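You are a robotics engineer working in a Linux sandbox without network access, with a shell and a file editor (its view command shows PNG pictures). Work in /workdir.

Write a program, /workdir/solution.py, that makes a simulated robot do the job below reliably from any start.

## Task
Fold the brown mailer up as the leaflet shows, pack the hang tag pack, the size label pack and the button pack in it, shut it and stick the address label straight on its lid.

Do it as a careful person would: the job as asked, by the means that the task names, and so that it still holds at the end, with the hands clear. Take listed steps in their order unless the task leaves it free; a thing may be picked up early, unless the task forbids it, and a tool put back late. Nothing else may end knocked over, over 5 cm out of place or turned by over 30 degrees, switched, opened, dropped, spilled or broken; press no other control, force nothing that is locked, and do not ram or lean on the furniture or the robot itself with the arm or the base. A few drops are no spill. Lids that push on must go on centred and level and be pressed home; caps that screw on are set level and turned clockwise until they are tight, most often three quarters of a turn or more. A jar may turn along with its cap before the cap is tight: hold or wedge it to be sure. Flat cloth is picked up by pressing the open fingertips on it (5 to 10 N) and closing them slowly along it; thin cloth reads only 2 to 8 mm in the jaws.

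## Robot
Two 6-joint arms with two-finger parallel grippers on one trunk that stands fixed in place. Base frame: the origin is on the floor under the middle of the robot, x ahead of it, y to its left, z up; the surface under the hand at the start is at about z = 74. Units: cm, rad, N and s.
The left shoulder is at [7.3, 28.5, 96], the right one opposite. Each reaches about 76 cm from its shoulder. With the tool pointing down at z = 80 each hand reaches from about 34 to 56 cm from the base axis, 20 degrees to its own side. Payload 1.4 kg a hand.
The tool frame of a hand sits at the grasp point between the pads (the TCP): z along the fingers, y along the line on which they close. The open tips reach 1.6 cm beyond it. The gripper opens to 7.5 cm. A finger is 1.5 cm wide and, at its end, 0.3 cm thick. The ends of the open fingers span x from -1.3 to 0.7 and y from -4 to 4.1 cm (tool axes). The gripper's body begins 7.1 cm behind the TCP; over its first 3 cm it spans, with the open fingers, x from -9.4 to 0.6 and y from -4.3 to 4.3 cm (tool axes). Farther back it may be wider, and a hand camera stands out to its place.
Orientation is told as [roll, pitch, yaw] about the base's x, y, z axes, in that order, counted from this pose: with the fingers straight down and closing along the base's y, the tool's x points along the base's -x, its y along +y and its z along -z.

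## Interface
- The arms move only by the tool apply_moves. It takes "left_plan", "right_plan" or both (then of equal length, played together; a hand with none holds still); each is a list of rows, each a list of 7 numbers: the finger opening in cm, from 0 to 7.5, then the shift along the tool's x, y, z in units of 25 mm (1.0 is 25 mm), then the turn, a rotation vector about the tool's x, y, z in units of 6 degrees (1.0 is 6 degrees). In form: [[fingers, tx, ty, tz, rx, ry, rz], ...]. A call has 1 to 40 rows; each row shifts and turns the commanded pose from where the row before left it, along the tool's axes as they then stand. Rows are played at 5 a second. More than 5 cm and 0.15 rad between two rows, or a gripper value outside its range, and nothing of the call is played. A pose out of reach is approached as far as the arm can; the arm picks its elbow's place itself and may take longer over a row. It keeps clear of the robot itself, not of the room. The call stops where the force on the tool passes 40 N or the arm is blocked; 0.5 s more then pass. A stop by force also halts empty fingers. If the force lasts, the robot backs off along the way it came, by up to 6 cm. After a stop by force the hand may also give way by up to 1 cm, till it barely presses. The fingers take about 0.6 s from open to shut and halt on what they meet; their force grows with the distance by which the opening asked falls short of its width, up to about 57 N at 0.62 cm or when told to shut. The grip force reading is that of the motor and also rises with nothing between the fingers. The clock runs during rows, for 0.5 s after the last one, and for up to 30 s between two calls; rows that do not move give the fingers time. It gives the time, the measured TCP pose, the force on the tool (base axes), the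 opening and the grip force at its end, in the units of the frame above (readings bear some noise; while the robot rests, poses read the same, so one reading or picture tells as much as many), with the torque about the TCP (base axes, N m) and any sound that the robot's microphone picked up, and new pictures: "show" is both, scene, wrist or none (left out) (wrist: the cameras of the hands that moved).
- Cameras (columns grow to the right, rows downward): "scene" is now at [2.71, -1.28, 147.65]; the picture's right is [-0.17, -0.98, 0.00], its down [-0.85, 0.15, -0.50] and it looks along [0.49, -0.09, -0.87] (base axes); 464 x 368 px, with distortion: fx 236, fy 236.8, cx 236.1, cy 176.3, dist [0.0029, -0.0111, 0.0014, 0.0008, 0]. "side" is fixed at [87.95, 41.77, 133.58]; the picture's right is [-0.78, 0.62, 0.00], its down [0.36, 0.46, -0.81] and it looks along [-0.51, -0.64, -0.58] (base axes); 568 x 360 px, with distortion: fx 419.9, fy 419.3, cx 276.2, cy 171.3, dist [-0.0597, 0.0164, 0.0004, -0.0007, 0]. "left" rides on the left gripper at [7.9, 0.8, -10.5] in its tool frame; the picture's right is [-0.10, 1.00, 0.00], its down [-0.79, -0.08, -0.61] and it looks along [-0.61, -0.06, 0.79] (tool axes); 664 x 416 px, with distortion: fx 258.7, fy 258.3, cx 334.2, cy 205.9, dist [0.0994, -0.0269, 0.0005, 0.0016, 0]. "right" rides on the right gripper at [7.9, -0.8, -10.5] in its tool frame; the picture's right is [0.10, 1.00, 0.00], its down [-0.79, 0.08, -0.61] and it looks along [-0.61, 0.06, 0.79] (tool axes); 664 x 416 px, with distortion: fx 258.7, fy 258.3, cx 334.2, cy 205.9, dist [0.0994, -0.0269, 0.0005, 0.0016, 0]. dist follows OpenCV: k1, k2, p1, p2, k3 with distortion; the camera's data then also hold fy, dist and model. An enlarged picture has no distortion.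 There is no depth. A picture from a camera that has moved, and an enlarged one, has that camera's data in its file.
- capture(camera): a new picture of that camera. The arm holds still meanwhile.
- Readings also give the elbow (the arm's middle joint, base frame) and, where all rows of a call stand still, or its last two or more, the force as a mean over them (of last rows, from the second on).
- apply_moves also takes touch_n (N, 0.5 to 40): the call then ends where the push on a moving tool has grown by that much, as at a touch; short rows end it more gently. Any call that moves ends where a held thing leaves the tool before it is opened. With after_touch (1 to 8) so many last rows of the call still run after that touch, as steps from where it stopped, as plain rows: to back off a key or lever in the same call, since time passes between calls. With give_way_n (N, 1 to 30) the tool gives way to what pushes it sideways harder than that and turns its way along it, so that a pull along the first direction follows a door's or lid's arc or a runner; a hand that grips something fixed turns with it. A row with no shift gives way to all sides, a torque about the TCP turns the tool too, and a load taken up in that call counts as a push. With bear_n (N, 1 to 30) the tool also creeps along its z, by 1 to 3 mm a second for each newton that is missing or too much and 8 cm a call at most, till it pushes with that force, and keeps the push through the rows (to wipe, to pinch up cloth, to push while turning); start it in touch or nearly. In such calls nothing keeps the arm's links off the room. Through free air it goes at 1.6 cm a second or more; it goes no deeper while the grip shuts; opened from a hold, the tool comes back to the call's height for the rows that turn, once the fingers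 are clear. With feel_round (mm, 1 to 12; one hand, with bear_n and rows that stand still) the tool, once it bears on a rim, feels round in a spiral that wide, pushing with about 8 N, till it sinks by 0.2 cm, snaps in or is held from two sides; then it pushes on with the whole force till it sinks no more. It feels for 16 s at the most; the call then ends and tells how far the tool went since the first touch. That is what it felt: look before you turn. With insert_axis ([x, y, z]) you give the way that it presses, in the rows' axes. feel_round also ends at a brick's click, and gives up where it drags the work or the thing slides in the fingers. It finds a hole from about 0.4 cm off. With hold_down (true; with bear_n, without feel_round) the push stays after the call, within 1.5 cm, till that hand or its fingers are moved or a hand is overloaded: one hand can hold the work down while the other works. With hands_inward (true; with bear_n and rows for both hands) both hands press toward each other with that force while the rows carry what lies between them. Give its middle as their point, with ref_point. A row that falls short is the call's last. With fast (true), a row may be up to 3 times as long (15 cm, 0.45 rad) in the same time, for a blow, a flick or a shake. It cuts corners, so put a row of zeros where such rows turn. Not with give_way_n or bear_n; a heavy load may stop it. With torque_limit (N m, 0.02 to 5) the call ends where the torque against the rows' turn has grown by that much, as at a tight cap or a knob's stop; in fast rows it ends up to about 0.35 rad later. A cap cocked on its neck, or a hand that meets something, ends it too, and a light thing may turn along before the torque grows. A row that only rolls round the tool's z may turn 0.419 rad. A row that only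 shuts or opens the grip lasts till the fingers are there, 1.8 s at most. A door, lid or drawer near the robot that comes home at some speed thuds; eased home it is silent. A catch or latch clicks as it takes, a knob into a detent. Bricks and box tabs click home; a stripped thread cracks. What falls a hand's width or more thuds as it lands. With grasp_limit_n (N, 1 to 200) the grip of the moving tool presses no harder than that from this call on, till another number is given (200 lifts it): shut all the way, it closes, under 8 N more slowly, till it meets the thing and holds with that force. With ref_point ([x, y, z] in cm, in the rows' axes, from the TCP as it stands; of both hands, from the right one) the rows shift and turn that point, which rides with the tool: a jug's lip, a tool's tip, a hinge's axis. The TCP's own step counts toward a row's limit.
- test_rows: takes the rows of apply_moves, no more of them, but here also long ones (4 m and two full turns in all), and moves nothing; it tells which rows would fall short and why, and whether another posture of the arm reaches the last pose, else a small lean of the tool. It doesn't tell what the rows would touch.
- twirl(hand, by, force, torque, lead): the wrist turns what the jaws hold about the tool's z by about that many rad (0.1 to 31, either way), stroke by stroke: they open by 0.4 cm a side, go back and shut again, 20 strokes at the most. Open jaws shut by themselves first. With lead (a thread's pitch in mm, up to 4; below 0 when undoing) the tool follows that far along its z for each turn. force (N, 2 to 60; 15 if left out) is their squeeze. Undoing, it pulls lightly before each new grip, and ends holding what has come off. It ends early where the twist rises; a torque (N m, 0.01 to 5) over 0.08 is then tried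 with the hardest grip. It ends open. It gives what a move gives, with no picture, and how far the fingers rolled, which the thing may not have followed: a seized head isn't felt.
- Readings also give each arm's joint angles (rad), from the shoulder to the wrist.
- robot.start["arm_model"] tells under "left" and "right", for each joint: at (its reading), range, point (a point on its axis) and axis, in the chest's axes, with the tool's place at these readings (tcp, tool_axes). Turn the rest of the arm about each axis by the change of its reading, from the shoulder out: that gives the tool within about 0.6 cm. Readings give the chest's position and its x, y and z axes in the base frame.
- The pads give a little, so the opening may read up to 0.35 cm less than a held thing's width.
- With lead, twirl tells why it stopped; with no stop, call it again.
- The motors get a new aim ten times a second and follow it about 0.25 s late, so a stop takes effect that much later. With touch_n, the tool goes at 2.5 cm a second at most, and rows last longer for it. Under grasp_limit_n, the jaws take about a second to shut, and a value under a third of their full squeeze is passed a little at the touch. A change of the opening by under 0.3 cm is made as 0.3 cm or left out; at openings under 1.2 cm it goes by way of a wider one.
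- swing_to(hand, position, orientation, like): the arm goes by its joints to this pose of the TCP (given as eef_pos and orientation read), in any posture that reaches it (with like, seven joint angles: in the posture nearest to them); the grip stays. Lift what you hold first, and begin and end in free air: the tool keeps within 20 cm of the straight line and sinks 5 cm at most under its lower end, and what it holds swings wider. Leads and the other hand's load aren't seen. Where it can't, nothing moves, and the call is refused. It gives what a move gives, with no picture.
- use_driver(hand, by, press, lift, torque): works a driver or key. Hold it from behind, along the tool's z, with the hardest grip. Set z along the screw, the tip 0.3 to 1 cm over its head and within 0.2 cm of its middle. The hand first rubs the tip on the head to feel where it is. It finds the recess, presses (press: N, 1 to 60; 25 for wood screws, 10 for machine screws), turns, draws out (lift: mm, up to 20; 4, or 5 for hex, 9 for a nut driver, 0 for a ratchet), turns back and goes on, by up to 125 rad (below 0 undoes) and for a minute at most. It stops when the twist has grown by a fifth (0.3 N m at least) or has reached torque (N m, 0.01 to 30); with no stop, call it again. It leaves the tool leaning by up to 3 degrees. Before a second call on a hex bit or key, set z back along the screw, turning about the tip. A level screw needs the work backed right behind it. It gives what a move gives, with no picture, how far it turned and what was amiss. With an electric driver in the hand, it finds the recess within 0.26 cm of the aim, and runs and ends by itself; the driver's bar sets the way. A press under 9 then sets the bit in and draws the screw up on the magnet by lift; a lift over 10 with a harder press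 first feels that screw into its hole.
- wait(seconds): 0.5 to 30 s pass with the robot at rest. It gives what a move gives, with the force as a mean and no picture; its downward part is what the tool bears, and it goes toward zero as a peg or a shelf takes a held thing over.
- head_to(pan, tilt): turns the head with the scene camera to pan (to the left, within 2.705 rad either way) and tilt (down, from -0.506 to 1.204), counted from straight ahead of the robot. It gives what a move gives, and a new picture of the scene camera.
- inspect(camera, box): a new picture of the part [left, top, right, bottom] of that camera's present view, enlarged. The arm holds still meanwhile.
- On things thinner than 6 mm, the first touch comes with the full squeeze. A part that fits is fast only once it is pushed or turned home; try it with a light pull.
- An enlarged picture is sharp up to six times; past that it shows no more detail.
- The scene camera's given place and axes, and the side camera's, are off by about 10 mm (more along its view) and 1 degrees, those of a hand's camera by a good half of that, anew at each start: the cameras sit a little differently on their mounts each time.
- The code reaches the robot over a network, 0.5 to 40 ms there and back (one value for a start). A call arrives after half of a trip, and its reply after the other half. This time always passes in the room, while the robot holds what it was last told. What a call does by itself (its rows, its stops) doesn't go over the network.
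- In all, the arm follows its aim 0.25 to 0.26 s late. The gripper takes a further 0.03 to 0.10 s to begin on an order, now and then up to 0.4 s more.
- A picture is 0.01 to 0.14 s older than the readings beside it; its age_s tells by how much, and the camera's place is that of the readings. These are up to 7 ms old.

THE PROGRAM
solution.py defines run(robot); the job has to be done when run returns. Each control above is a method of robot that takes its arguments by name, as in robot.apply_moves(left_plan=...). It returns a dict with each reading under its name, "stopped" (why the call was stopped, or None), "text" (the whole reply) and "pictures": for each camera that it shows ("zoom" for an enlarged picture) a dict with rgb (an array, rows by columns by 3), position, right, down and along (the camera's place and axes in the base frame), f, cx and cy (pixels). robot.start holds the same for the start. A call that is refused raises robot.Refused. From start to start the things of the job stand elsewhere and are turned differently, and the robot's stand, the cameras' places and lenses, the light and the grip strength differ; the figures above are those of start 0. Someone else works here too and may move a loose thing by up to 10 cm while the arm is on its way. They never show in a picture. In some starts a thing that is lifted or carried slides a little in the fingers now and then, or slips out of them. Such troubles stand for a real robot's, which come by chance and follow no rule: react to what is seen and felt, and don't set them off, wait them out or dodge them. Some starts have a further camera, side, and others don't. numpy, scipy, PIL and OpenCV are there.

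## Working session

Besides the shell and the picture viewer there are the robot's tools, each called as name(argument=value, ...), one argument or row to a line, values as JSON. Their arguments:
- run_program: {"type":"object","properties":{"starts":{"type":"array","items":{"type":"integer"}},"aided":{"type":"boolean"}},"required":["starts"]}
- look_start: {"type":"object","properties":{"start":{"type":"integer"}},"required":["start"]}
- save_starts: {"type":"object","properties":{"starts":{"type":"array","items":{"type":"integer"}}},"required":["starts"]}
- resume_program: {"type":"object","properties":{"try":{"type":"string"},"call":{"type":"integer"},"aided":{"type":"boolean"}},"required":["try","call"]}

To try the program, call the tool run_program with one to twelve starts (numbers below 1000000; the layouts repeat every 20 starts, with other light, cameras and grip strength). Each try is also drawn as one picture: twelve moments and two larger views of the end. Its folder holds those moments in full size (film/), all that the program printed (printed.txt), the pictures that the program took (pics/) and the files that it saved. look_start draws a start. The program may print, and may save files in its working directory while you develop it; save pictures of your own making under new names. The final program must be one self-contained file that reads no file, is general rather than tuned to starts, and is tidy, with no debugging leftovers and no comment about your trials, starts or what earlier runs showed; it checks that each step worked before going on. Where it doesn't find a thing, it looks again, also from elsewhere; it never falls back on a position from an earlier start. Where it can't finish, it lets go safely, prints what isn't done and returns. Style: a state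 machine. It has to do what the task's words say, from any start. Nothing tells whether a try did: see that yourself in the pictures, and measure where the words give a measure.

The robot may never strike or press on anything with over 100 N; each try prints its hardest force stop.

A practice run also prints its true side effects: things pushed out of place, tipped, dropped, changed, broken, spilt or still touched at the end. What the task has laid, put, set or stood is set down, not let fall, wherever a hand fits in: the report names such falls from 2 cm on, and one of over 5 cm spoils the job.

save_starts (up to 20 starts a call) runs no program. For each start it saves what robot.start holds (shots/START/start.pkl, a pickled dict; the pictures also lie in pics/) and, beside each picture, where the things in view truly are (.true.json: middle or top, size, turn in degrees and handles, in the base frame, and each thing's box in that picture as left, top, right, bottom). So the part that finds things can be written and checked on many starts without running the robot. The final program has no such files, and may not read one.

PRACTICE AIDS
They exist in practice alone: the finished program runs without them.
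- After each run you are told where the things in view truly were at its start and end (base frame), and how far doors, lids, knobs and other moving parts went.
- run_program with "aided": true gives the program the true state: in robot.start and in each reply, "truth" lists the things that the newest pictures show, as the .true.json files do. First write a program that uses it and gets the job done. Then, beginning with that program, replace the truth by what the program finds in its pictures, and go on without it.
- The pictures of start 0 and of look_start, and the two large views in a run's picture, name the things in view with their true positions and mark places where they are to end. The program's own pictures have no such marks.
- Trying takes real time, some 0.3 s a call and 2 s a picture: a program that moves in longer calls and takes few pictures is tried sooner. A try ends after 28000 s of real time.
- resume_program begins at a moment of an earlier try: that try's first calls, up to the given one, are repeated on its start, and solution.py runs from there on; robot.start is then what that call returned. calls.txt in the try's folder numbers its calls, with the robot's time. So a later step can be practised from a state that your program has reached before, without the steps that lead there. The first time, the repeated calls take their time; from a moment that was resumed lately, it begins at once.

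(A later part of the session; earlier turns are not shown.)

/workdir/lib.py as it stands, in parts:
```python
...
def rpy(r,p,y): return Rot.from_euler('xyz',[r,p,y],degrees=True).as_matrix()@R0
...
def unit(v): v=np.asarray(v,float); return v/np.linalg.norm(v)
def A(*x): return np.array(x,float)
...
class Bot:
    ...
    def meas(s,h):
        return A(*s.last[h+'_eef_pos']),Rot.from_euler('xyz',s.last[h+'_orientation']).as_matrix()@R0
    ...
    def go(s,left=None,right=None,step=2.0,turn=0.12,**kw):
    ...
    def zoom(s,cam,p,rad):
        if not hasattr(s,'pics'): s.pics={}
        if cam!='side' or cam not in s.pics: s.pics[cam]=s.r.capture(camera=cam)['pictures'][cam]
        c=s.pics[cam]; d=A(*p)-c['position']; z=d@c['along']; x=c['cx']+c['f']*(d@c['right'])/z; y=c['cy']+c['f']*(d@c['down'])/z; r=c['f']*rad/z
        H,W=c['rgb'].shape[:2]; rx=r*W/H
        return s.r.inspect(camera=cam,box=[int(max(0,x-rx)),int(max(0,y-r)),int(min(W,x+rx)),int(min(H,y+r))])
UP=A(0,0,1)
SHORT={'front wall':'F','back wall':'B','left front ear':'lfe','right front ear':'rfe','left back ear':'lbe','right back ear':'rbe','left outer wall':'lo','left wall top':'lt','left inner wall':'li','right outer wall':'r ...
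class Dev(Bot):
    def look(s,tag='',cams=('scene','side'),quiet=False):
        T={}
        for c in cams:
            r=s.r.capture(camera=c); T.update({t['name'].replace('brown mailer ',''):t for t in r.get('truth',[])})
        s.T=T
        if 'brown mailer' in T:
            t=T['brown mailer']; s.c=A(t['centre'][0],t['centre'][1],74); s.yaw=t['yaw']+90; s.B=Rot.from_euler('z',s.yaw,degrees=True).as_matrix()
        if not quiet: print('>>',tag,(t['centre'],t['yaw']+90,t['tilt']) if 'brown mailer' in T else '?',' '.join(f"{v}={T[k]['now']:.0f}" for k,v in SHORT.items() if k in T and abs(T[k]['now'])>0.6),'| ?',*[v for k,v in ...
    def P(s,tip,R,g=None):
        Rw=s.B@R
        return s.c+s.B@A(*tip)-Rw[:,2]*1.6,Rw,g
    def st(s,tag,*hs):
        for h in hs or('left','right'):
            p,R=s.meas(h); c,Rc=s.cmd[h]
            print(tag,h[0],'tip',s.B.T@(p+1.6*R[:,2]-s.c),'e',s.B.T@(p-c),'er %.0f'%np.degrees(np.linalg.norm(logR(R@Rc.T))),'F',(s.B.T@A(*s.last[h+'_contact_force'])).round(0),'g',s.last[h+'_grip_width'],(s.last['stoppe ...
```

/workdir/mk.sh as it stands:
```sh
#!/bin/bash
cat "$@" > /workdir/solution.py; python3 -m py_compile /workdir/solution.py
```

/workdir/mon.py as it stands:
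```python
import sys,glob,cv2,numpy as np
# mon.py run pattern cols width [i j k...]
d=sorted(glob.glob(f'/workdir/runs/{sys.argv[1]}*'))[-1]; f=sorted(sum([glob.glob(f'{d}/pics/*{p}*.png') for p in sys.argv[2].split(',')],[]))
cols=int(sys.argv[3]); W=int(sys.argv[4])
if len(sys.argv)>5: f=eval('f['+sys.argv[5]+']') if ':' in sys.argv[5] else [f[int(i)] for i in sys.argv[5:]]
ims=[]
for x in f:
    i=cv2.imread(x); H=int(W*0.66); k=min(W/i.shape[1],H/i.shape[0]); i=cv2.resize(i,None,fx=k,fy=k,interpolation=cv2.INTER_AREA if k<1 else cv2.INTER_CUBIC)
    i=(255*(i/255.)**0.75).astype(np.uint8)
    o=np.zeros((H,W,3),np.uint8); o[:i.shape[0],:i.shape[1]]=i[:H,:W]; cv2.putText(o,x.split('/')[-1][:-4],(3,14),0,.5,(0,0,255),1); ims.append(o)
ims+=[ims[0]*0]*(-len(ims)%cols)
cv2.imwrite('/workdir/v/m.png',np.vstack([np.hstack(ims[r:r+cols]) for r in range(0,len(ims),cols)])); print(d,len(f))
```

run_program(
  starts=[15],
  aided=true,
)

```text
start 15: the program ran to its end; ended at 39 s after 44 calls; force stops 0; side effects: parcel is still touched; picture: runs/007_start15/film.png
truly, at the start (base frame, cm): brown mailer middle [31.3, -1.1, 74.1], turned -94.0 degrees; hang tag pack middle [40.5, -29.0, 74.8], turned -95.0 degrees; brown mailer inside top [31.7, -1.2, 74.3], turned -94.0 degrees; size label pack middle [49.7, -23.5, 74.8], turned 9.0 degrees; button pack middle [56.5, -35.0, 74.8], turned 73.0 degrees; address label middle [52.9, 27.6, 81.5], turned -66.0 degrees; brown mailer front wall middle [22.6, -0.5, 74.1], turned to 0.0 degrees (shut 90.0, open 0.0); brown mailer right inner wall middle [29.9, -20.0, 74.1], turned to 0.0 degrees (shut 90.0, open 0.0); brown mailer left front ear middle [23.5, 10.5, 74.1], turned to -0.0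 degrees (shut 90.0, open 0.0); brown mailer left outer wall middle [32.2, 10.8, 74.1], turned to -0.0 degrees (shut 90.0, open 0.0); brown mailer right wall top middle [30.2, -16.6, 74.1], turned to 0.0 degrees (shut 90.0, open 0.0); brown mailer left wall top middle [32.5, 14.3, 74.1], turned to 0.0 degrees (shut 90.0, open 0.0); brown mailer right outer wall middle [30.4, -13.1, 74.1], turned to -0.0 degrees (shut 90.0, open 0.0); brown mailer left inner wall middle [32.7, 17.7, 74.1], turned to 0.0 degrees (shut 90.0, open 0.0); brown mailer back wall middle [40.1, -1.8, 74.1], turned to -0.0 degrees (shut 90.0, open 0.0); brown mailer left back ear middle [40.8, 9.2, 74.1], turned to 0.0 degrees (shut 90.0, open 0.0)
truly, at the end (base frame, cm): brown mailer middle [31.3, -1.1, 74.1], turned -94.0 degrees; hang tag pack middle [40.5, -29.0, 74.8], turned -95.0 degrees; brown mailer inside top [31.7, -1.2, 74.3], turned -94.0 degrees; size label pack middle [49.7, -23.5, 74.8], turned 9.0 degrees; button pack middle [56.5, -35.0, 74.8], turned 73.0 degrees; address label middle [52.9, 27.6, 81.5], turned -66.0 degrees; brown mailer right inner wall middle [29.9, -20.0, 74.4], turned to 1.2 degrees (shut 90.0, open 0.0); brown mailer left outer wall middle [32.2, 10.8, 74.1], turned to 0.0 degrees (shut 90.0, open 0.0); brown mailer right wall top middle [30.2, -16.6, 74.2], turned to 1.2 degrees (shut 90.0, open 0.0); brown mailer back wall middle [40.1, -1.8, 74.1], turned to 0.0 degrees (shut 90.0, open 0.0); brown mailer front wall middle [22.6, -0.5, 74.1], turned to 0.0 degrees (shut 90.0, open 0.0); brown mailer left back ear middle [40.8, 9.2, 74.1], turned to 0.0 degrees (shut 90.0, open 0.0); brown mailer left front ear middle [23.5, 10.5, 74.1], turned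 to 0.0 degrees (shut 90.0, open 0.0); brown mailer left wall top middle [32.5, 14.3, 74.2], turned to -0.0 degrees (shut 90.0, open 0.0); brown mailer right outer wall middle [30.4, -13.1, 74.2], turned to 0.5 degrees (shut 90.0, open 0.0); brown mailer left inner wall middle [32.7, 17.7, 74.2], turned to -0.0 degrees (shut 90.0, open 0.0)
truly, parts that move: brown mailer front wall turns from 90 (shut) to 0 (open) degrees: 0 at the start, 0 to 0 on the way, 0 at the end; brown mailer right inner wall turns from 90 (shut) to 0 (open) degrees: 0 at the start, 0 to 1.4 on the way, 1.2 at the end; brown mailer left front ear turns from 90 (shut) to 0 (open) degrees: -0 at the start, -0 to -0 on the way, 0 at the end; brown mailer left outer wall turns from 90 (shut) to 0 (open) degrees: -0 at the start, -0 to -0 on the way, 0 at the end; brown mailer right wall top turns from 90 (shut) to 0 (open) degrees: 0 at the start, 0 to 1.7 on the way, 1.2 at the end; brown mailer left wall top turns from 90 (shut) to 0 (open) degrees: 0 at the start, 0 to 0 on the way, -0 at the end; brown mailer right outer wall turns from 90 (shut) to 0 (open) degrees: -0 at the start, -0 to 3.6 on the way, 0.5 at the end; brown mailer left inner wall turns from 90 (shut) to 0 (open) degrees: 0 at the start, 0 to 0 on the way, -0 at the end
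down r tip [  0.07 -22.61   0.1 ] e [0.07 0.01 0.14] er 0 F [-1.  0.  1.] g 0.0  
in r tip [ -0.15 -21.8    0.15] e [-0.14 -0.37  0.  ] er 1 F [-0. -2.  0.] g 0.0  
up r tip [ -0.08 -21.53   1.33] e [-0.08 -0.2  -0.17] er 1 F [-1. -1.  0.] g 0.0  
>>  ([31.3, -1.1, 74.1], -4.0, 0)  | ? rfe li lid tk lw rw
down r tip [  0.06 -22.5    0.04] e [0.06 0.12 0.19] er 0 F [ 0. -0.  0.] g 0.0  
in r tip [ -0.1  -21.82   0.06] e [-0.1  -0.38  0.01] er 1 F [-1. -2.  0.] g 0.0  
up r tip [ -0.08 -21.49   1.41] e [-0.08 -0.16 -0.09] er 1 F [ 0. -1.  0.] g 0.0  
>>  ([31.3, -1.1, 74.1], -4.0, 0) ro=1 | ? rfe li lid tk lw rw
down r tip [  0.02 -22.61   0.17] e [0.01 0.02 0.12] er 0 F [0. 0. 2.] g 0.0  
in r tip [ -0.05 -21.88   0.14] e [-0.05 -0.45 -0.1 ] er 1 F [-1. -2.  1.] g 0.0  
up r tip [ -0.05 -21.83   1.22] e [-0.05 -0.49 -0.27] er 1 F [ 1. -2. -2.] g 0.0  
>>  ([31.3, -1.1, 74.1], -4.0, 0) ro=4 rt=2 ri=1 | ? rfe li lid tk lw rw
down r tip [  0.11 -22.99   0.07] e [0.1  0.05 0.22] er 0 F [-1. -0.  4.] g 0.0  
in r tip [  0.07 -22.79   0.11] e [ 0.07 -0.89  0.06] er 2 F [-0. -4.  4.] g 0.0  
up r tip [ -0.15 -21.95   1.21] e [-0.14 -0.18 -0.29] er 1 F [ 0. -1. -1.] g 0.0  
>>  ([31.3, -1.1, 74.1], -4.0, 0) ro=1 rt=1 ri=1 | ? rfe li lid tk lw rw
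down r tip [  0.01 -23.01   0.12] e [0.01 0.04 0.17] er 0 F [-2. -1.  8.] g 0.0  
in r tip [ -0.04 -22.78   0.14] e [-0.04 -0.87 -0.01] er 2 F [-1. -4.  6.] g 0.0  
up r tip [ -0.13 -21.95   1.39] e [-0.12 -0.18 -0.11] er 1 F [ 0. -0. -0.] g 0.0  
>>  ([31.3, -1.1, 74.1], -4.0, 0) rt=1 ri=1 | ? rbe li lid tk lw rw
```

```bash
cd /workdir; python3 mon.py 007 zoom 5 340
```

```text
/workdir/runs/007_start15 5
```

View /workdir/v/m.png

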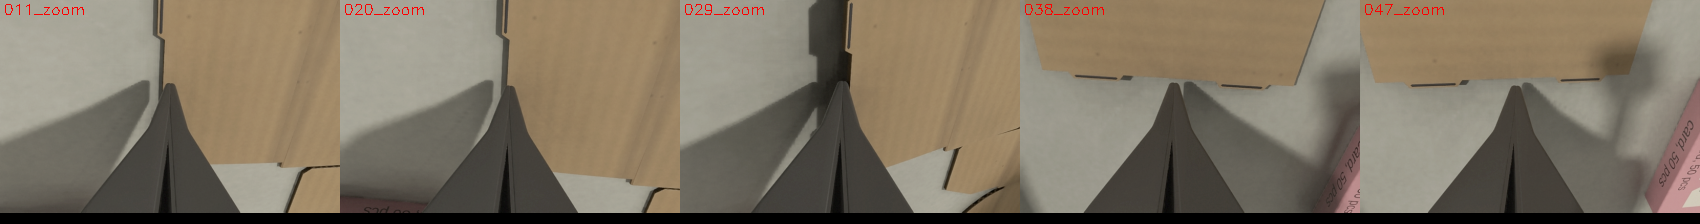

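```bash
cd /workdir
cat > e3.py <<'E'
def run(robot):
    b=Dev(robot); b.look('start',quiet=True)
    RL=rpy(-30,0,-45); RR=rpy(30,0,0)
    b.go(left=b.P((0,5,6),RL,0),right=b.P((0,-22.6,3),RR,0))
    b.go(left=b.P((0,5,-1),RL,0),right=b.P((0,-22.6,.05),RR,0),step=1)
    b.go(right=b.P((0,-21.2,.25),RR),step=.3)
    b.go(right=b.P((0,-20.9,2),RR),step=.3); b.st('up','right');b.look(cams=['scene'])
    RR=rpy(50,0,0)
    b.go(right=b.P((0,-20,4),RR),step=.3); b.st('up','right');b.look(cams=['scene'])
    b.go(right=b.P((0,-18,3),RR),step=.3); b.st('up','right');b.look(cams=['scene'])
    b.zoom('right',b.P((0,-18,3),RR)[0],8)
    for a in(45,70,90,110):
        t=np.radians(a); b.go(right=b.P((0,-8.83-5*np.cos(t)-.5*np.sin(t),5*np.sin(t)-.5*np.cos(t)),rpy(75,0,0),0),step=1); b.st(a,'right'); b.look()
        b.go(right=b.P((0,-20,4),rpy(75,0,0),0),step=1); b.look('rel')
    robot.wait(seconds=10); b.look('later')
E
./mk.sh lib.py e3.py
```

```text
(no output)
```

run_program(
  starts=[15],
  aided=true,
)

```text
start 15: the program ran to its end; ended at 42 s after 40 calls; force stops 0; side effects: parcel is still touched; picture: runs/008_start15/film.png
truly, at the start (base frame, cm): brown mailer middle [31.3, -1.1, 74.1], turned -94.0 degrees; hang tag pack middle [40.5, -29.0, 74.8], turned -95.0 degrees; brown mailer inside top [31.7, -1.2, 74.3], turned -94.0 degrees; size label pack middle [49.7, -23.5, 74.8], turned 9.0 degrees; button pack middle [56.5, -35.0, 74.8], turned 73.0 degrees; address label middle [52.9, 27.6, 81.5], turned -66.0 degrees; brown mailer front wall middle [22.6, -0.5, 74.1], turned to 0.0 degrees (shut 90.0, open 0.0); brown mailer right inner wall middle [29.9, -20.0, 74.1], turned to 0.0 degrees (shut 90.0, open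 0.0); brown mailer left front ear middle [23.5, 10.5, 74.1], turned to -0.0 degrees (shut 90.0, open 0.0); brown mailer left outer wall middle [32.2, 10.8, 74.1], turned to -0.0 degrees (shut 90.0, open 0.0); brown mailer right wall top middle [30.2, -16.6, 74.1], turned to 0.0 degrees (shut 90.0, open 0.0); brown mailer left wall top middle [32.5, 14.3, 74.1], turned to 0.0 degrees (shut 90.0, open 0.0); brown mailer right outer wall middle [30.4, -13.1, 74.1], turned to -0.0 degrees (shut 90.0, open 0.0); brown mailer left inner wall middle [32.7, 17.7, 74.1], turned to 0.0 degrees (shut 90.0, open 0.0); brown mailer back wall middle [40.1, -1.8, 74.1], turned to -0.0 degrees (shut 90.0, open 0.0); brown mailer left back ear middle [40.8, 9.2, 74.1], turned to 0.0 degrees (shut 90.0, open 0.0)
truly, at the end (base frame, cm): brown mailer middle [31.3, -1.2, 74.1], turned -94.0 degrees; hang tag pack middle [40.6, -29.8, 74.8], turned -94.0 degrees; brown mailer inside top [31.7, -1.2, 74.3], turned -94.0 degrees; size label pack middle [49.7, -23.5, 74.8], turned 9.0 degrees; button pack middle [56.5, -35.0, 74.8], turned 73.0 degrees; address label middle [52.9, 27.6, 81.5], turned -66.0 degrees; brown mailer right inner wall middle [29.9, -20.0, 74.2], turned to -0.0 degrees (shut 90.0, open 0.0); brown mailer right wall top middle [30.2, -16.6, 74.2], turned to -0.0 degrees (shut 90.0, open 0.0); brown mailer left outer wall middle [32.2, 10.8, 74.1], turned to 0.0 degrees (shut 90.0, open 0.0); brown mailer right outer wall middle [30.5, -13.1, 74.2], turned to 0.0 degrees (shut 90.0, open 0.0); brown mailer back wall middle [40.1, -1.8, 74.1], turned to 0.0 degrees (shut 90.0, open 0.0); brown mailer left back ear middle [40.8, 9.2, 74.1], turned to 0.0 degrees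 (shut 90.0, open 0.0); brown mailer left wall top middle [32.5, 14.3, 74.2], turned to -0.0 degrees (shut 90.0, open 0.0); brown mailer front wall middle [22.6, -0.5, 74.2], turned to 0.0 degrees (shut 90.0, open 0.0); brown mailer left front ear middle [23.5, 10.4, 74.2], turned to 0.0 degrees (shut 90.0, open 0.0); brown mailer right front ear middle [21.9, -11.5, 74.2], turned to -0.0 degrees (shut 90.0, open 0.0)
truly, parts that move: brown mailer front wall turns from 90 (shut) to 0 (open) degrees: 0 at the start, 0 to 0 on the way, 0 at the end; brown mailer right inner wall turns from 90 (shut) to 0 (open) degrees: 0 at the start, 0 to 0 on the way, -0 at the end; brown mailer left front ear turns from 90 (shut) to 0 (open) degrees: -0 at the start, -0 to -0 on the way, 0 at the end; brown mailer left outer wall turns from 90 (shut) to 0 (open) degrees: -0 at the start, -0 to -0 on the way, 0 at the end; brown mailer right wall top turns from 90 (shut) to 0 (open) degrees: 0 at the start, 0 to 0 on the way, -0 at the end; brown mailer left wall top turns from 90 (shut) to 0 (open) degrees: 0 at the start, 0 to 0 on the way, -0 at the end; brown mailer right outer wall turns from 90 (shut) to 0 (open) degrees: -0 at the start, -0 to -0 on the way, 0 at the end; brown mailer left inner wall turns from 90 (shut) to 0 (open) degrees: 0 at the start, 0 to 0 on the way, -0 at the end
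up r tip [ -0.01 -21.22   1.81] e [-0.01 -0.3  -0.18] er 1 F [ 1. -0.  0.] g 0.0  
>>  ([31.3, -1.1, 74.1], -4.0, 0)  | ? rfe rbe lid tk lw rw
up r tip [  0.   -19.99   4.15] e [-0.    0.01  0.16] er 0 F [-3.  2.  2.] g 0.0  
>>  ([31.3, -1.1, 74.1], -4.0, 0)  | ? rfe rbe lid tk lw rw
up r tip [  0.14 -18.12   3.06] e [ 0.14 -0.11  0.07] er 0 F [ 0. -0.  1.] g 0.0  
>>  ([31.3, -1.1, 74.1], -4.0, 0)  | ? rfe li lid tk lw rw
45 r tip [  0.12 -12.74   3.27] e [ 0.12 -0.02  0.09] er 0 F [ 0. -0.  1.] g 0.0  
>>  ([31.3, -1.1, 74.1], -4.0, 0)  | ? lfe li lid tk lw rw
>> rel ([31.3, -1.1, 74.1], -4.0, 0)  | ? rbe li lid tk lw rw
70 r tip [ -0.01 -11.18   4.44] e [-0.01 -0.17 -0.09] er 0 F [ 1. -0. -0.] g 0.0  
>>  ([31.3, -1.1, 74.1], -4.0, 0)  | ? lfe li lid tk lw rw
>> rel ([31.3, -1.1, 74.1], -4.0, 0)  | ? rbe li lid tk lw rw
90 r tip [-0.03 -9.37  5.07] e [-0.03 -0.04  0.07] er 0 F [ 1. -1. -1.] g 0.0  
>>  ([31.3, -1.1, 74.1], -4.0, 0)  | ? lfe li lid tk lw rw
>> rel ([31.3, -1.1, 74.1], -4.0, 0)  | ? rbe li lid tk lw rw
110 r tip [-0.04 -7.82  4.95] e [-0.04 -0.23  0.08] er 0 F [-0.  0.  1.] g 0.0  
>>  ([31.3, -1.2, 74.1], -4.0, 0)  | ? li ri lid tk lw rw
>> rel ([31.3, -1.2, 74.1], -4.0, 0)  | ? rbe li lid tk lw rw
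>> later ([31.3, -1.2, 74.1], -4.0, 0)  | ? rbe li lid tk lw rw
```

```bash
cd /workdir; python3 mon.py 008 scene 5 340 2:
```

```text
/workdir/runs/008_start15 12
```

View /workdir/v/m.png

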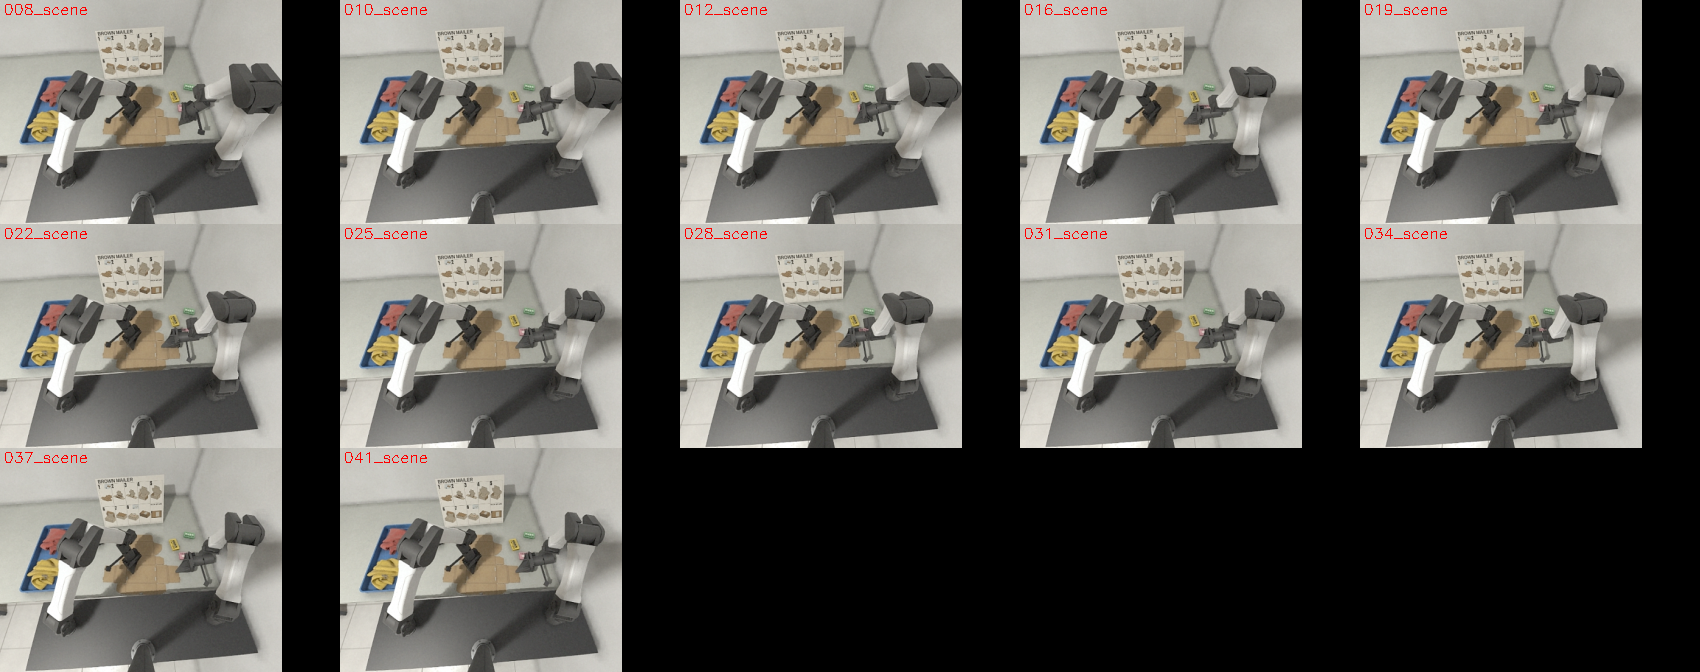

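```bash
cd /workdir; cat >> lib.py <<'E'
    def tip(s,h):
        p,R=s.meas(h); return s.B.T@(p+1.6*R[:,2]-s.c)
    def ctip(s,h):
        p,R=s.cmd[h]; return s.B.T@(p+1.6*R[:,2]-s.c)
    def to(s,h,tip,R=None,g=None,**kw):
        return s.go(**{h:s.P(tip,s.B.T@s.cmd[h][1] if R is None else R,g)},**kw)
    def pry(s,h,edge,d,R,g=0,lead=.5,verbose=True):
        edge=A(*edge); d=unit(d)
        s.to(h,edge-.8*d+2*UP,R,g); s.to(h,edge-.8*d+.6*UP,step=1)
        s.to(h,edge-.8*d-.4*UP,step=.25); z0=s.tip(h)[2]
        c=s.ctip(h); c[2]=z0+.05; s.to(h,c); o=f'z0 {z0:.2f}:'
        for i in range(14):
            t=s.tip(h); c=c+.2*d; c[2]+=np.clip(z0+.07-t[2],-.1,.1); s.to(h,c); t2=s.tip(h)
            o+=f' ({(t2-edge)@d:.2f},{t2[2]-z0:.2f}|{(c-t2)@d:.2f},{c[2]-t2[2]:.2f})'
            if (c-t2)@d>lead and t2[2]>z0+.02: break
        if verbose: print(o)
        return c
E
cat > e3.py <<'E'
def run(robot):
    b=Dev(robot); b.look('start',quiet=True)
    RL=rpy(-30,0,-45); RR=rpy(30,0,0)
    b.go(left=b.P((0,5,6),RL,0),right=b.P((0,-22.6,3),RR,0))
    b.to('left',(0,5,-1),step=1)
    for k in range(3):
        c=b.pry('right',(0,-21.9,0),(0,1,0),RR)
        b.to('right',c+(0,.3,1.8),step=.3); b.st('up','right');b.look(cams=['scene'])
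        if b.T['right outer wall']['now']>2: break
    else: return
    RR=rpy(50,0,0)
    b.go(right=b.P((0,-20,4),RR),step=.3); b.st('up','right');b.look(cams=['scene'])
    b.go(right=b.P((0,-18,3),RR),step=.3); b.st('up','right');b.look(cams=['scene'])
    for a in(45,70,90,110):
        t=np.radians(a); b.go(right=b.P((0,-8.83-5*np.cos(t)-.5*np.sin(t),5*np.sin(t)-.5*np.cos(t)),rpy(70,0,0),0),step=1); b.look(a,['scene'])
        b.go(right=b.P((0,-20,4),rpy(70,0,0),0),step=1); b.look('rel',['scene'])
    robot.wait(seconds=10); b.look('later')
E
./mk.sh lib.py e3.py
```

```text
(no output)
```

run_program(
  starts=[15],
  aided=true,
)

```text
start 15: the program ran to its end; ended at 34 s after 41 calls; force stops 0; side effects: parcel is still touched; picture: runs/009_start15/film.png
truly, at the start (base frame, cm): brown mailer middle [31.3, -1.1, 74.1], turned -94.0 degrees; hang tag pack middle [40.5, -29.0, 74.8], turned -95.0 degrees; brown mailer inside top [31.7, -1.2, 74.3], turned -94.0 degrees; size label pack middle [49.7, -23.5, 74.8], turned 9.0 degrees; button pack middle [56.5, -35.0, 74.8], turned 73.0 degrees; address label middle [52.9, 27.6, 81.5], turned -66.0 degrees; brown mailer front wall middle [22.6, -0.5, 74.1], turned to 0.0 degrees (shut 90.0, open 0.0); brown mailer right inner wall middle [29.9, -20.0, 74.1], turned to 0.0 degrees (shut 90.0, open 0.0); brown mailer left front ear middle [23.5, 10.5, 74.1], turned to -0.0 degrees (shut 90.0, open 0.0); brown mailer left outer wall middle [32.2, 10.8, 74.1], turned to -0.0 degrees (shut 90.0, open 0.0); brown mailer right wall top middle [30.2, -16.6, 74.1], turned to 0.0 degrees (shut 90.0, open 0.0); brown mailer left wall top middle [32.5, 14.3, 74.1], turned to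 0.0 degrees (shut 90.0, open 0.0); brown mailer right outer wall middle [30.4, -13.1, 74.1], turned to -0.0 degrees (shut 90.0, open 0.0); brown mailer left inner wall middle [32.7, 17.7, 74.1], turned to 0.0 degrees (shut 90.0, open 0.0); brown mailer back wall middle [40.1, -1.8, 74.1], turned to -0.0 degrees (shut 90.0, open 0.0); brown mailer left back ear middle [40.8, 9.2, 74.1], turned to 0.0 degrees (shut 90.0, open 0.0)
truly, at the end (base frame, cm): brown mailer middle [31.3, -1.1, 74.1], turned -94.0 degrees; hang tag pack middle [40.5, -29.0, 74.8], turned -95.0 degrees; brown mailer inside top [31.7, -1.2, 74.3], turned -94.0 degrees; size label pack middle [49.7, -23.5, 74.8], turned 9.0 degrees; button pack middle [56.5, -35.0, 74.8], turned 73.0 degrees; address label middle [52.9, 27.6, 81.5], turned -66.0 degrees; brown mailer right inner wall middle [29.9, -20.0, 74.2], turned to -0.0 degrees (shut 90.0, open 0.0); brown mailer left outer wall middle [32.2, 10.8, 74.1], turned to 0.0 degrees (shut 90.0, open 0.0); brown mailer right wall top middle [30.2, -16.6, 74.2], turned to -0.0 degrees (shut 90.0, open 0.0); brown mailer back wall middle [40.1, -1.8, 74.1], turned to 0.0 degrees (shut 90.0, open 0.0); brown mailer left back ear middle [40.8, 9.2, 74.1], turned to 0.0 degrees (shut 90.0, open 0.0); brown mailer left wall top middle [32.5, 14.3, 74.2], turned to -0.0 degrees (shut 90.0, open 0.0); brown mailer right outer wall middle [30.4, -13.1, 74.2], turned to 0.0 degrees (shut 90.0, open 0.0); brown mailer front wall middle [22.6, -0.5, 74.2], turned to 0.0 degrees (shut 90.0, open 0.0); brown mailer left front ear middle [23.5, 10.5, 74.2], turned to 0.0 degrees (shut 90.0, open 0.0); brown mailer left inner wall middle [32.7, 17.7, 74.2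], turned to -0.0 degrees (shut 90.0, open 0.0)
truly, parts that move: brown mailer front wall turns from 90 (shut) to 0 (open) degrees: 0 at the start, 0 to 0 on the way, 0 at the end; brown mailer right inner wall turns from 90 (shut) to 0 (open) degrees: 0 at the start, 0 to 0 on the way, -0 at the end; brown mailer left front ear turns from 90 (shut) to 0 (open) degrees: -0 at the start, -0 to -0 on the way, 0 at the end; brown mailer left outer wall turns from 90 (shut) to 0 (open) degrees: -0 at the start, -0 to -0 on the way, 0 at the end; brown mailer right wall top turns from 90 (shut) to 0 (open) degrees: 0 at the start, 0 to 0 on the way, -0 at the end; brown mailer left wall top turns from 90 (shut) to 0 (open) degrees: 0 at the start, 0 to 0 on the way, -0 at the end; brown mailer right outer wall turns from 90 (shut) to 0 (open) degrees: -0 at the start, -0 to -0 on the way, 0 at the end; brown mailer left inner wall turns from 90 (shut) to 0 (open) degrees: 0 at the start, 0 to 0 on the way, -0 at the end
z0 0.12: (-0.64,0.05|0.04,-0.00) (-0.57,0.07|0.17,-0.00) (-0.52,0.07|0.32,0.00) (-0.41,0.05|0.41,0.02) (-0.35,0.05|0.55,0.04)
up r tip [ -0.09 -21.49   1.79] e [-0.09 -0.08 -0.22] er 0 F [ 0. -0. -1.] g 0.0  
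>>  ([31.3, -1.1, 74.1], -4.0, 0)  | ? rfe rbe lid tk lw rw
z0 0.13: (-0.69,0.06|0.09,0.02) (-0.44,0.05|0.04,0.04) (-0.33,0.05|0.13,0.06) (-0.08,0.06|0.08,0.07) (-0.05,0.07|0.25,0.07) (-0.03,0.07|0.43,0.08) (-0.01,0.05|0.61,0.10)
up r tip [ -0.09 -21.15   1.89] e [-0.09 -0.14 -0.19] er 1 F [-0. -1. -2.] g 0.0  
>>  ([31.3, -1.1, 74.1], -4.0, 0)  | ? rfe rbe lid tk lw rw
z0 0.11: (-0.58,0.09|-0.02,-0.02) (-0.46,0.06|0.06,-0.01) (-0.42,0.05|0.22,0.01) (-0.39,0.05|0.39,0.04) (-0.02,0.07|0.22,0.03) (-0.01,0.05|0.41,0.05) (0.02,0.07|0.58,0.05)
up r tip [ -0.08 -21.09   1.82] e [-0.07 -0.07 -0.2 ] er 1 F [ 1. -1. -1.] g 0.0  
>>  ([31.3, -1.1, 74.1], -4.0, 0)  | ? rfe rbe lid tk lw rw
```

```bash
cd /workdir; python3 - <<'E'
s=open('lib.py').read()
s=s.replace("""        Rw=s.B@R
        return s.c+s.B@A(*tip)-Rw[:,2]*1.6,Rw,g""","""        Rw=s.B@R
        return s.c+s.B@A(*tip)-Rw@(A(0,0,1.6) if off is None else off),Rw,g""").replace("def P(s,tip,R,g=None):","def P(s,tip,R,g=None,off=None):")
s=s.replace("return s.B.T@(p+1.6*R[:,2]-s.c)","return s.B.T@(p+R@s.off[h]-s.c)").replace("if R is None else R,g)},**kw)","if R is None else R,g,s.off[h])},**kw)")
s=s.replace("class Dev(Bot):","class Dev(Bot):\n    off={'left':A(0,0,1.6),'right':A(0,0,1.6)}").replace("s.B.T@(p+1.6*R[:,2]-s.c)","s.tip(h)")
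s=s.replace("if verbose: print(o)","if verbose: print(o[:8],o[-50:])")
open('lib.py','w').write(s)
E
cat > e3.py <<'E'
def run(robot):
    b=Dev(robot); b.look('start',quiet=True)
    RL=rpy(-30,0,-45); RR=rpy(30,0,0)
    b.go(left=b.P((0,5,6),RL,0),right=b.P((0,-22.6,3),RR,0))
    b.to('left',(0,5,-1.5),step=1)
    for lean,g in((0,3),(12,3),(25,3),(40,3),(55,3),(17,0)):
        b.off['right']=A(0,-g/2 if g else .22,1.6); RR=rpy(lean,0,0)
        c=b.pry('right',(0,-21.9,0),(0,1,0),RR,g,lead=.65)
        b.zoom('right',b.P((0,-22,-1.5),RR)[0],2)
        b.to('right',c+(0,.1,.7),step=.3); b.look(lean,cams=['scene'])
        b.to('right',c+(0,.3,1.5),step=.3); b.look(lean,cams=['scene'])
        b.zoom('right',b.P((0,-22,0),RR)[0],2)
        b.to('right',c+(0,-2,1.5)); b.to('right',c+(0,-2,4)); b.to('right',(0,-21,4),rpy(0,0,0),0);  b.to('right',(0,-21,0));  b.to('right',(0,-21,2))
E
./mk.sh lib.py e3.py; sed -i "s/,'| ?',\*\[v for k,v in SHORT.items() if k not in T\])/,'|?',''.join(v+',' for k,v in SHORT.items() if k not in T) if s.unk else '')/; s/^class Dev(Bot):/class Dev(Bot):\n    unk=False/" lib.py; ./mk.sh lib.py e3.py
```

```text
(no output)
```

run_program(
  starts=[15],
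  aided=true,
)

```text
start 15: the program ran to its end; ended at 114 s after 163 calls; force stops 0; side effects: parcel is still touched; picture: runs/010_start15/film.png
truly, at the start (base frame, cm): brown mailer middle [31.3, -1.1, 74.1], turned -94.0 degrees; hang tag pack middle [40.5, -29.0, 74.8], turned -95.0 degrees; brown mailer inside top [31.7, -1.2, 74.3], turned -94.0 degrees; size label pack middle [49.7, -23.5, 74.8], turned 9.0 degrees; button pack middle [56.5, -35.0, 74.8], turned 73.0 degrees; address label middle [52.9, 27.6, 81.5], turned -66.0 degrees; brown mailer front wall middle [22.6, -0.5, 74.1], turned to 0.0 degrees (shut 90.0, open 0.0); brown mailer right inner wall middle [29.9, -20.0, 74.1], turned to 0.0 degrees (shut 90.0, open 0.0); brown mailer left front ear middle [23.5, 10.5, 74.1], turned to -0.0 degrees (shut 90.0, open 0.0); brown mailer left outer wall middle [32.2, 10.8, 74.1], turned to -0.0 degrees (shut 90.0, open 0.0); brown mailer right wall top middle [30.2, -16.6, 74.1], turned to 0.0 degrees (shut 90.0, open 0.0); brown mailer left wall top middle [32.5, 14.3, 74.1], turned to 0.0 degrees (shut 90.0, open 0.0); brown mailer right outer wall middle [30.4, -13.1, 74.1], turned to -0.0 degrees (shut 90.0, open 0.0); brown mailer left inner wall middle [32.7, 17.7, 74.1], turned to 0.0 degrees (shut 90.0, open 0.0); brown mailer back wall middle [40.1, -1.8, 74.1], turned to -0.0 degrees (shut 90.0, open 0.0); brown mailer left back ear middle [40.8, 9.2, 74.1], turned to 0.0 degrees (shut 90.0, open 0.0)
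truly, at the end (base frame, cm): brown mailer middle [31.3, -1.1, 74.1], turned -94.0 degrees; hang tag pack middle [40.5, -29.0, 74.8], turned -95.0 degrees; brown mailer inside top [31.7, -1.2, 74.3], turned -94.0 degrees; size label pack middle [49.7, -23.5, 74.8], turned 9.0 degrees; button pack middle [56.5, -35.0, 74.8], turned 73.0 degrees; address label middle [52.9, 27.6, 81.5], turned -66.0 degrees; brown mailer right inner wall middle [29.9, -20.0, 74.2], turned to 0.3 degrees (shut 90.0, open 0.0); brown mailer right wall top middle [30.2, -16.6, 74.2], turned to 0.1 degrees (shut 90.0, open 0.0); brown mailer left outer wall middle [32.2, 10.8, 74.1], turned to 0.0 degrees (shut 90.0, open 0.0); brown mailer right outer wall middle [30.4, -13.1, 74.1], turned to -0.0 degrees (shut 90.0, open 0.0); brown mailer back wall middle [40.1, -1.8, 74.1], turned to 0.0 degrees (shut 90.0, open 0.0); brown mailer left back ear middle [40.8, 9.2, 74.2], turned to 0.0 degrees (shut 90.0, open 0.0); brown mailer left wall top middle [32.4, 14.3, 74.2], turned to -0.0 degrees (shut 90.0, open 0.0); brown mailer front wall middle [22.6, -0.5, 74.2], turned to 0.0 degrees (shut 90.0, open 0.0); brown mailer left front ear middle [23.5, 10.5, 74.2], turned to 0.0 degrees (shut 90.0, open 0.0); brown mailer left inner wall middle [32.7, 17.7, 74.2], turned to -0.0 degrees (shut 90.0, open 0.0)
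truly, parts that move: brown mailer front wall turns from 90 (shut) to 0 (open) degrees: 0 at the start, 0 to 0 on the way, 0 at the end; brown mailer right inner wall turns from 90 (shut) to 0 (open) degrees: 0 at the start, 0 to 1.7 on the way, 0.3 at the end; brown mailer left front ear turns from 90 (shut) to 0 (open) degrees: -0 at the start, -0 to -0 on the way, 0 at the end; brown mailer left outer wall turns from 90 (shut) to 0 (open) degrees: -0 at the start, -0 to -0 on the way, 0 at the end; brown mailer right wall top turns from 90 (shut) to 0 (open) degrees: 0 at the start, -0.1 to 1.9 on the way, 0.1 at the end; brown mailer left wall top turns from 90 (shut) to 0 (open) degrees: 0 at the start, 0 to 0 on the way, -0 at the end; brown mailer right outer wall turns from 90 (shut) to 0 (open) degrees: -0 at the start, -0 to 3.3 on the way, -0 at the end; brown mailer left inner wall turns from 90 (shut) to 0 (open) degrees: 0 at the start, 0 to 0 on the way, -0 at the end
z0 0.22: .24) (1.49,0.10|0.31,-0.27) (1.52,0.08|0.48,-0.28)
>> 0 ([31.3, -1.1, 74.1], -4.0, 0)  |? 
>> 0 ([31.3, -1.1, 74.1], -4.0, 0)  |? 
z0 -0.02 .06) (0.29,0.08|0.51,-0.07) (0.32,0.10|0.68,-0.10)
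>> 12 ([31.3, -1.1, 74.1], -4.0, 0) ro=2 |? 
>> 12 ([31.3, -1.1, 74.1], -4.0, 0) ro=3 rt=2 ri=1 |? 
z0 0.11: 0.04) (0.25,0.04|0.55,-0.01) (0.27,0.05|0.73,0.01)
>> 25 ([31.3, -1.1, 74.1], -4.0, 0) ro=1 |? 
>> 25 ([31.3, -1.1, 74.1], -4.0, 0)  |? 
z0 0.20: .04) (0.14,0.06|0.46,-0.03) (0.14,0.06|0.66,-0.02)
>> 40 ([31.3, -1.1, 74.1], -4.0, 0)  |? 
>> 40 ([31.3, -1.1, 74.1], -4.0, 0)  |? 
z0 0.32: .07) (0.08,0.09|0.52,-0.09) (0.09,0.09|0.71,-0.11)
>> 55 ([31.3, -1.1, 74.1], -4.0, 0)  |? 
>> 55 ([31.3, -1.1, 74.1], -4.0, 0)  |? 
z0 0.11: 0.03) (0.27,0.05|0.53,-0.01) (0.29,0.05|0.71,0.01)
>> 17 ([31.3, -1.1, 74.1], -4.0, 0) ro=2 |? 
>> 17 ([31.3, -1.1, 74.1], -4.0, 0) ro=3 rt=2 ri=2 |?
```

```bash
cd /workdir; python3 mon.py 010 zoom 6 280 0 2 4 6 8 10 1 3 5 7 9 11
```

```text
/workdir/runs/010_start15 12
```

View /workdir/v/m.png

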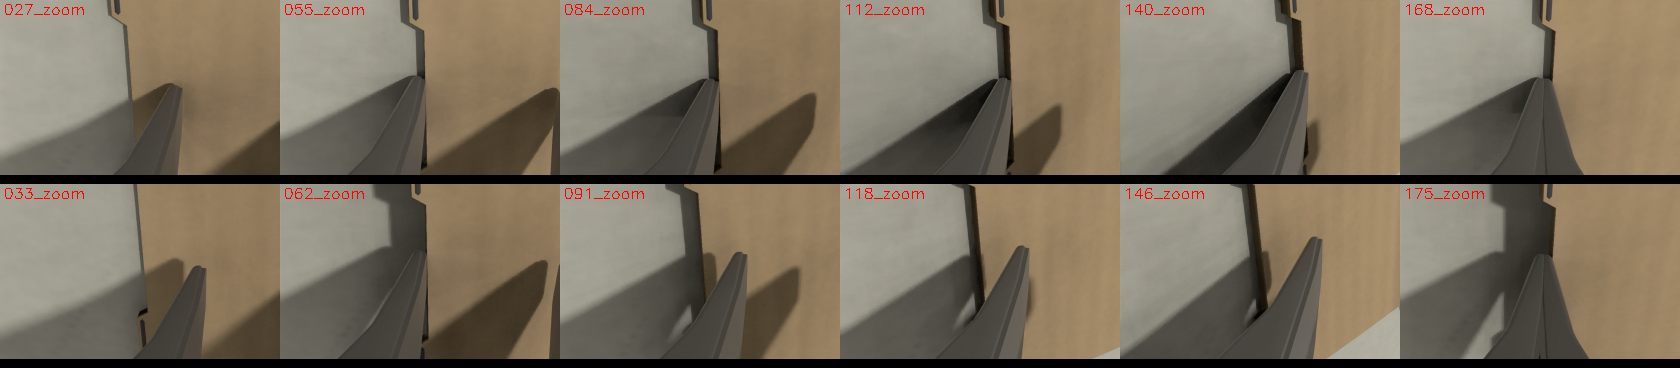

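```bash
cd /workdir
cat > e3.py <<'E'
def run(robot):
    b=Dev(robot); b.look('start',quiet=True)
    RL=rpy(-30,0,-45); RR=rpy(15,0,0)
    b.go(left=b.P((0,5,6),RL,0),right=b.P((0,-22.6,3),RR,0))
    b.to('left',(0,5,-1.5),step=1); b.off['right']=A(0,.22,1.6)
    for k in range(3):
        c=b.pry('right',(0,-21.9,0),(0,1,0),RR,lead=.65)
        b.to('right',c+(0,.3,1.8),step=.3); b.look(cams=['scene'])
        if b.T['right outer wall']['now']>2: break
    else: return
    b.to('right',c+(0,1,3.5),rpy(25,0,0),step=.3); b.look(cams=['scene'])
    b.to('right',c+(0,2.2,5.5),rpy(35,0,0),step=.3); b.st('up','right');b.look(cams=['scene'])
    b.to('right',(0,-23,5),step=1); b.look('rel',cams=['scene'])
    b.to('right',(0,-23,1),rpy(60,0,0),step=1);b.to('right',(0,-19,1),step=1); b.look('under',cams=['scene'])
    for a in(45,70,90,110):
        t=np.radians(a); b.go(right=b.P((0,-8.83-5*np.cos(t)-.5*np.sin(t),5*np.sin(t)-.5*np.cos(t)),rpy(70,0,0),0),step=1); b.look(a,['scene'])
        b.go(right=b.P((0,-19,2.5),rpy(70,0,0),0),step=1); b.look('rel',['scene'])
    robot.wait(seconds=10); b.look('later')
E
./mk.sh lib.py e3.py
```

```text
(no output)
```

run_program(
  starts=[15],
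  aided=true,
)

```text
start 15: the program ran to its end; ended at 66 s after 62 calls; force stops 0; side effects: none; picture: runs/011_start15/film.png
truly, at the start (base frame, cm): brown mailer middle [31.3, -1.1, 74.1], turned -94.0 degrees; hang tag pack middle [40.5, -29.0, 74.8], turned -95.0 degrees; brown mailer inside top [31.7, -1.2, 74.3], turned -94.0 degrees; size label pack middle [49.7, -23.5, 74.8], turned 9.0 degrees; button pack middle [56.5, -35.0, 74.8], turned 73.0 degrees; address label middle [52.9, 27.6, 81.5], turned -66.0 degrees; brown mailer front wall middle [22.6, -0.5, 74.1], turned to 0.0 degrees (shut 90.0, open 0.0); brown mailer right inner wall middle [29.9, -20.0, 74.1], turned to 0.0 degrees (shut 90.0, open 0.0); brown mailer left front ear middle [23.5, 10.5, 74.1], turned to -0.0 degrees (shut 90.0, open 0.0); brown mailer left outer wall middle [32.2, 10.8, 74.1], turned to -0.0 degrees (shut 90.0, open 0.0); brown mailer right wall top middle [30.2, -16.6, 74.1], turned to 0.0 degrees (shut 90.0, open 0.0); brown mailer left wall top middle [32.5, 14.3, 74.1], turned to 0.0 degrees (shut 90.0, open 0.0); brown mailer right outer wall middle [30.4, -13.1, 74.1], turned to -0.0 degrees (shut 90.0, open 0.0); brown mailer left inner wall middle [32.7, 17.7, 74.1], turned to 0.0 degrees (shut 90.0, open 0.0); brown mailer back wall middle [40.1, -1.8, 74.1], turned to -0.0 degrees (shut 90.0, open 0.0); brown mailer left back ear middle [40.8, 9.2, 74.1], turned to 0.0 degrees (shut 90.0, open 0.0)
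truly, at the end (base frame, cm): brown mailer middle [31.4, -0.9, 74.2], turned -94.0 degrees; hang tag pack middle [40.8, -28.3, 74.8], turned -96.0 degrees; brown mailer inside top [31.8, -0.9, 74.3], turned -94.0 degrees; size label pack middle [49.7, -23.5, 74.8], turned 9.0 degrees; button pack middle [56.5, -35.0, 74.8], turned 73.0 degrees; address label middle [52.9, 27.6, 81.5], turned -66.0 degrees; brown mailer right inner wall middle [29.9, -19.7, 74.4], turned to -0.8 degrees (shut 90.0, open 0.0); brown mailer right wall top middle [30.2, -16.3, 74.2], turned to 4.8 degrees (shut 90.0, open 0.0); brown mailer left outer wall middle [32.3, 11.1, 74.2], turned to 0.0 degrees (shut 90.0, open 0.0); brown mailer right outer wall middle [30.5, -12.8, 74.2], turned to -0.0 degrees (shut 90.0, open 0.0); brown mailer back wall middle [40.2, -1.5, 74.2], turned to -0.0 degrees (shut 90.0, open 0.0); brown mailer front wall middle [22.6, -0.2, 74.2], turned to 0.0 degrees (shut 90.0, open 0.0); brown mailer left back ear middle [40.9, 9.4, 74.2], turned to 0.0 degrees (shut 90.0, open 0.0); brown mailer left wall top middle [32.6, 14.6, 74.2], turned to -0.0 degrees (shut 90.0, open 0.0); brown mailer left front ear middle [23.6, 10.8, 74.2], turned to 0.0 degrees (shut 90.0, open 0.0); brown mailer right back ear middle [39.2, -12.5, 74.2], turned to -0.0 degrees (shut 90.0, open 0.0)
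truly, parts that move: brown mailer front wall turns from 90 (shut) to 0 (open) degrees: 0 at the start, 0 to 0 on the way, 0 at the end; brown mailer right inner wall turns from 90 (shut) to 0 (open) degrees: 0 at the start, -1.4 to 15.2 on the way, -0.8 at the end; brown mailer left front ear turns from 90 (shut) to 0 (open) degrees: -0 at the start, -0 to -0 on the way, 0 at the end; brown mailer left outer wall turns from 90 (shut) to 0 (open) degrees: -0 at the start, -0 to -0 on the way, 0 at the end; brown mailer right wall top turns from 90 (shut) to 0 (open) degrees: 0 at the start, 0 to 24.4 on the way, 4.8 at the end; brown mailer left wall top turns from 90 (shut) to 0 (open) degrees: 0 at the start, 0 to 0 on the way, -0 at the end; brown mailer right outer wall turns from 90 (shut) to 0 (open) degrees: -0 at the start, -0.1 to 7 on the way, -0 at the end; brown mailer left inner wall turns from 90 (shut) to 0 (open) degrees: 0 at the start, 0 to 0 on the way, -0 at the end
z0 0.08: ,0.10) (0.28,0.05|0.52,0.12) (0.29,0.07|0.71,0.12)
>>  ([31.3, -1.1, 74.1], -4.0, 0) rt=1 ri=1 |? 
z0 0.06: .08) (0.30,0.06|0.50,-0.07) (0.32,0.07|0.68,-0.06)
>>  ([31.3, -1.1, 74.1], -4.0, 0) ro=5 rt=2 ri=2 |? 
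>>  ([31.3, -1.1, 74.1], -4.0, 0) ro=7 rt=7 ri=6 |? 
up r tip [ -0.16 -19.98   4.97] e [-0.16 -1.2  -0.53] er 4 F [ 0. -4.  0.] g 0.0  
>>  ([31.3, -1.1, 74.1], -4.0, 0) ro=4 rt=24 ri=15 |? 
>> rel ([31.3, -1.1, 74.1], -4.0, 0) rt=6 |? 
>> under ([31.4, -1.0, 74.2], -4.0, 0) rt=3 ri=-1 |? 
>> 45 ([31.4, -0.9, 74.2], -4.0, 0) rt=5 ri=-1 |? 
>> rel ([31.4, -0.9, 74.2], -4.0, 0) rt=5 ri=-1 |? 
>> 70 ([31.4, -0.9, 74.2], -4.0, 0) rt=5 ri=-1 |? 
>> rel ([31.4, -0.9, 74.2], -4.0, 0) rt=5 ri=-1 |? 
>> 90 ([31.4, -0.9, 74.2], -4.0, 0) rt=5 ri=-1 |? 
>> rel ([31.4, -0.9, 74.2], -4.0, 0) rt=5 ri=-1 |? 
>> 110 ([31.4, -0.9, 74.2], -4.0, 0) rt=5 ri=-1 |? 
>> rel ([31.4, -0.9, 74.2], -4.0, 0) rt=5 ri=-1 |? 
>> later ([31.4, -0.9, 74.2], -4.0, 0) rt=5 ri=-1 |?
```

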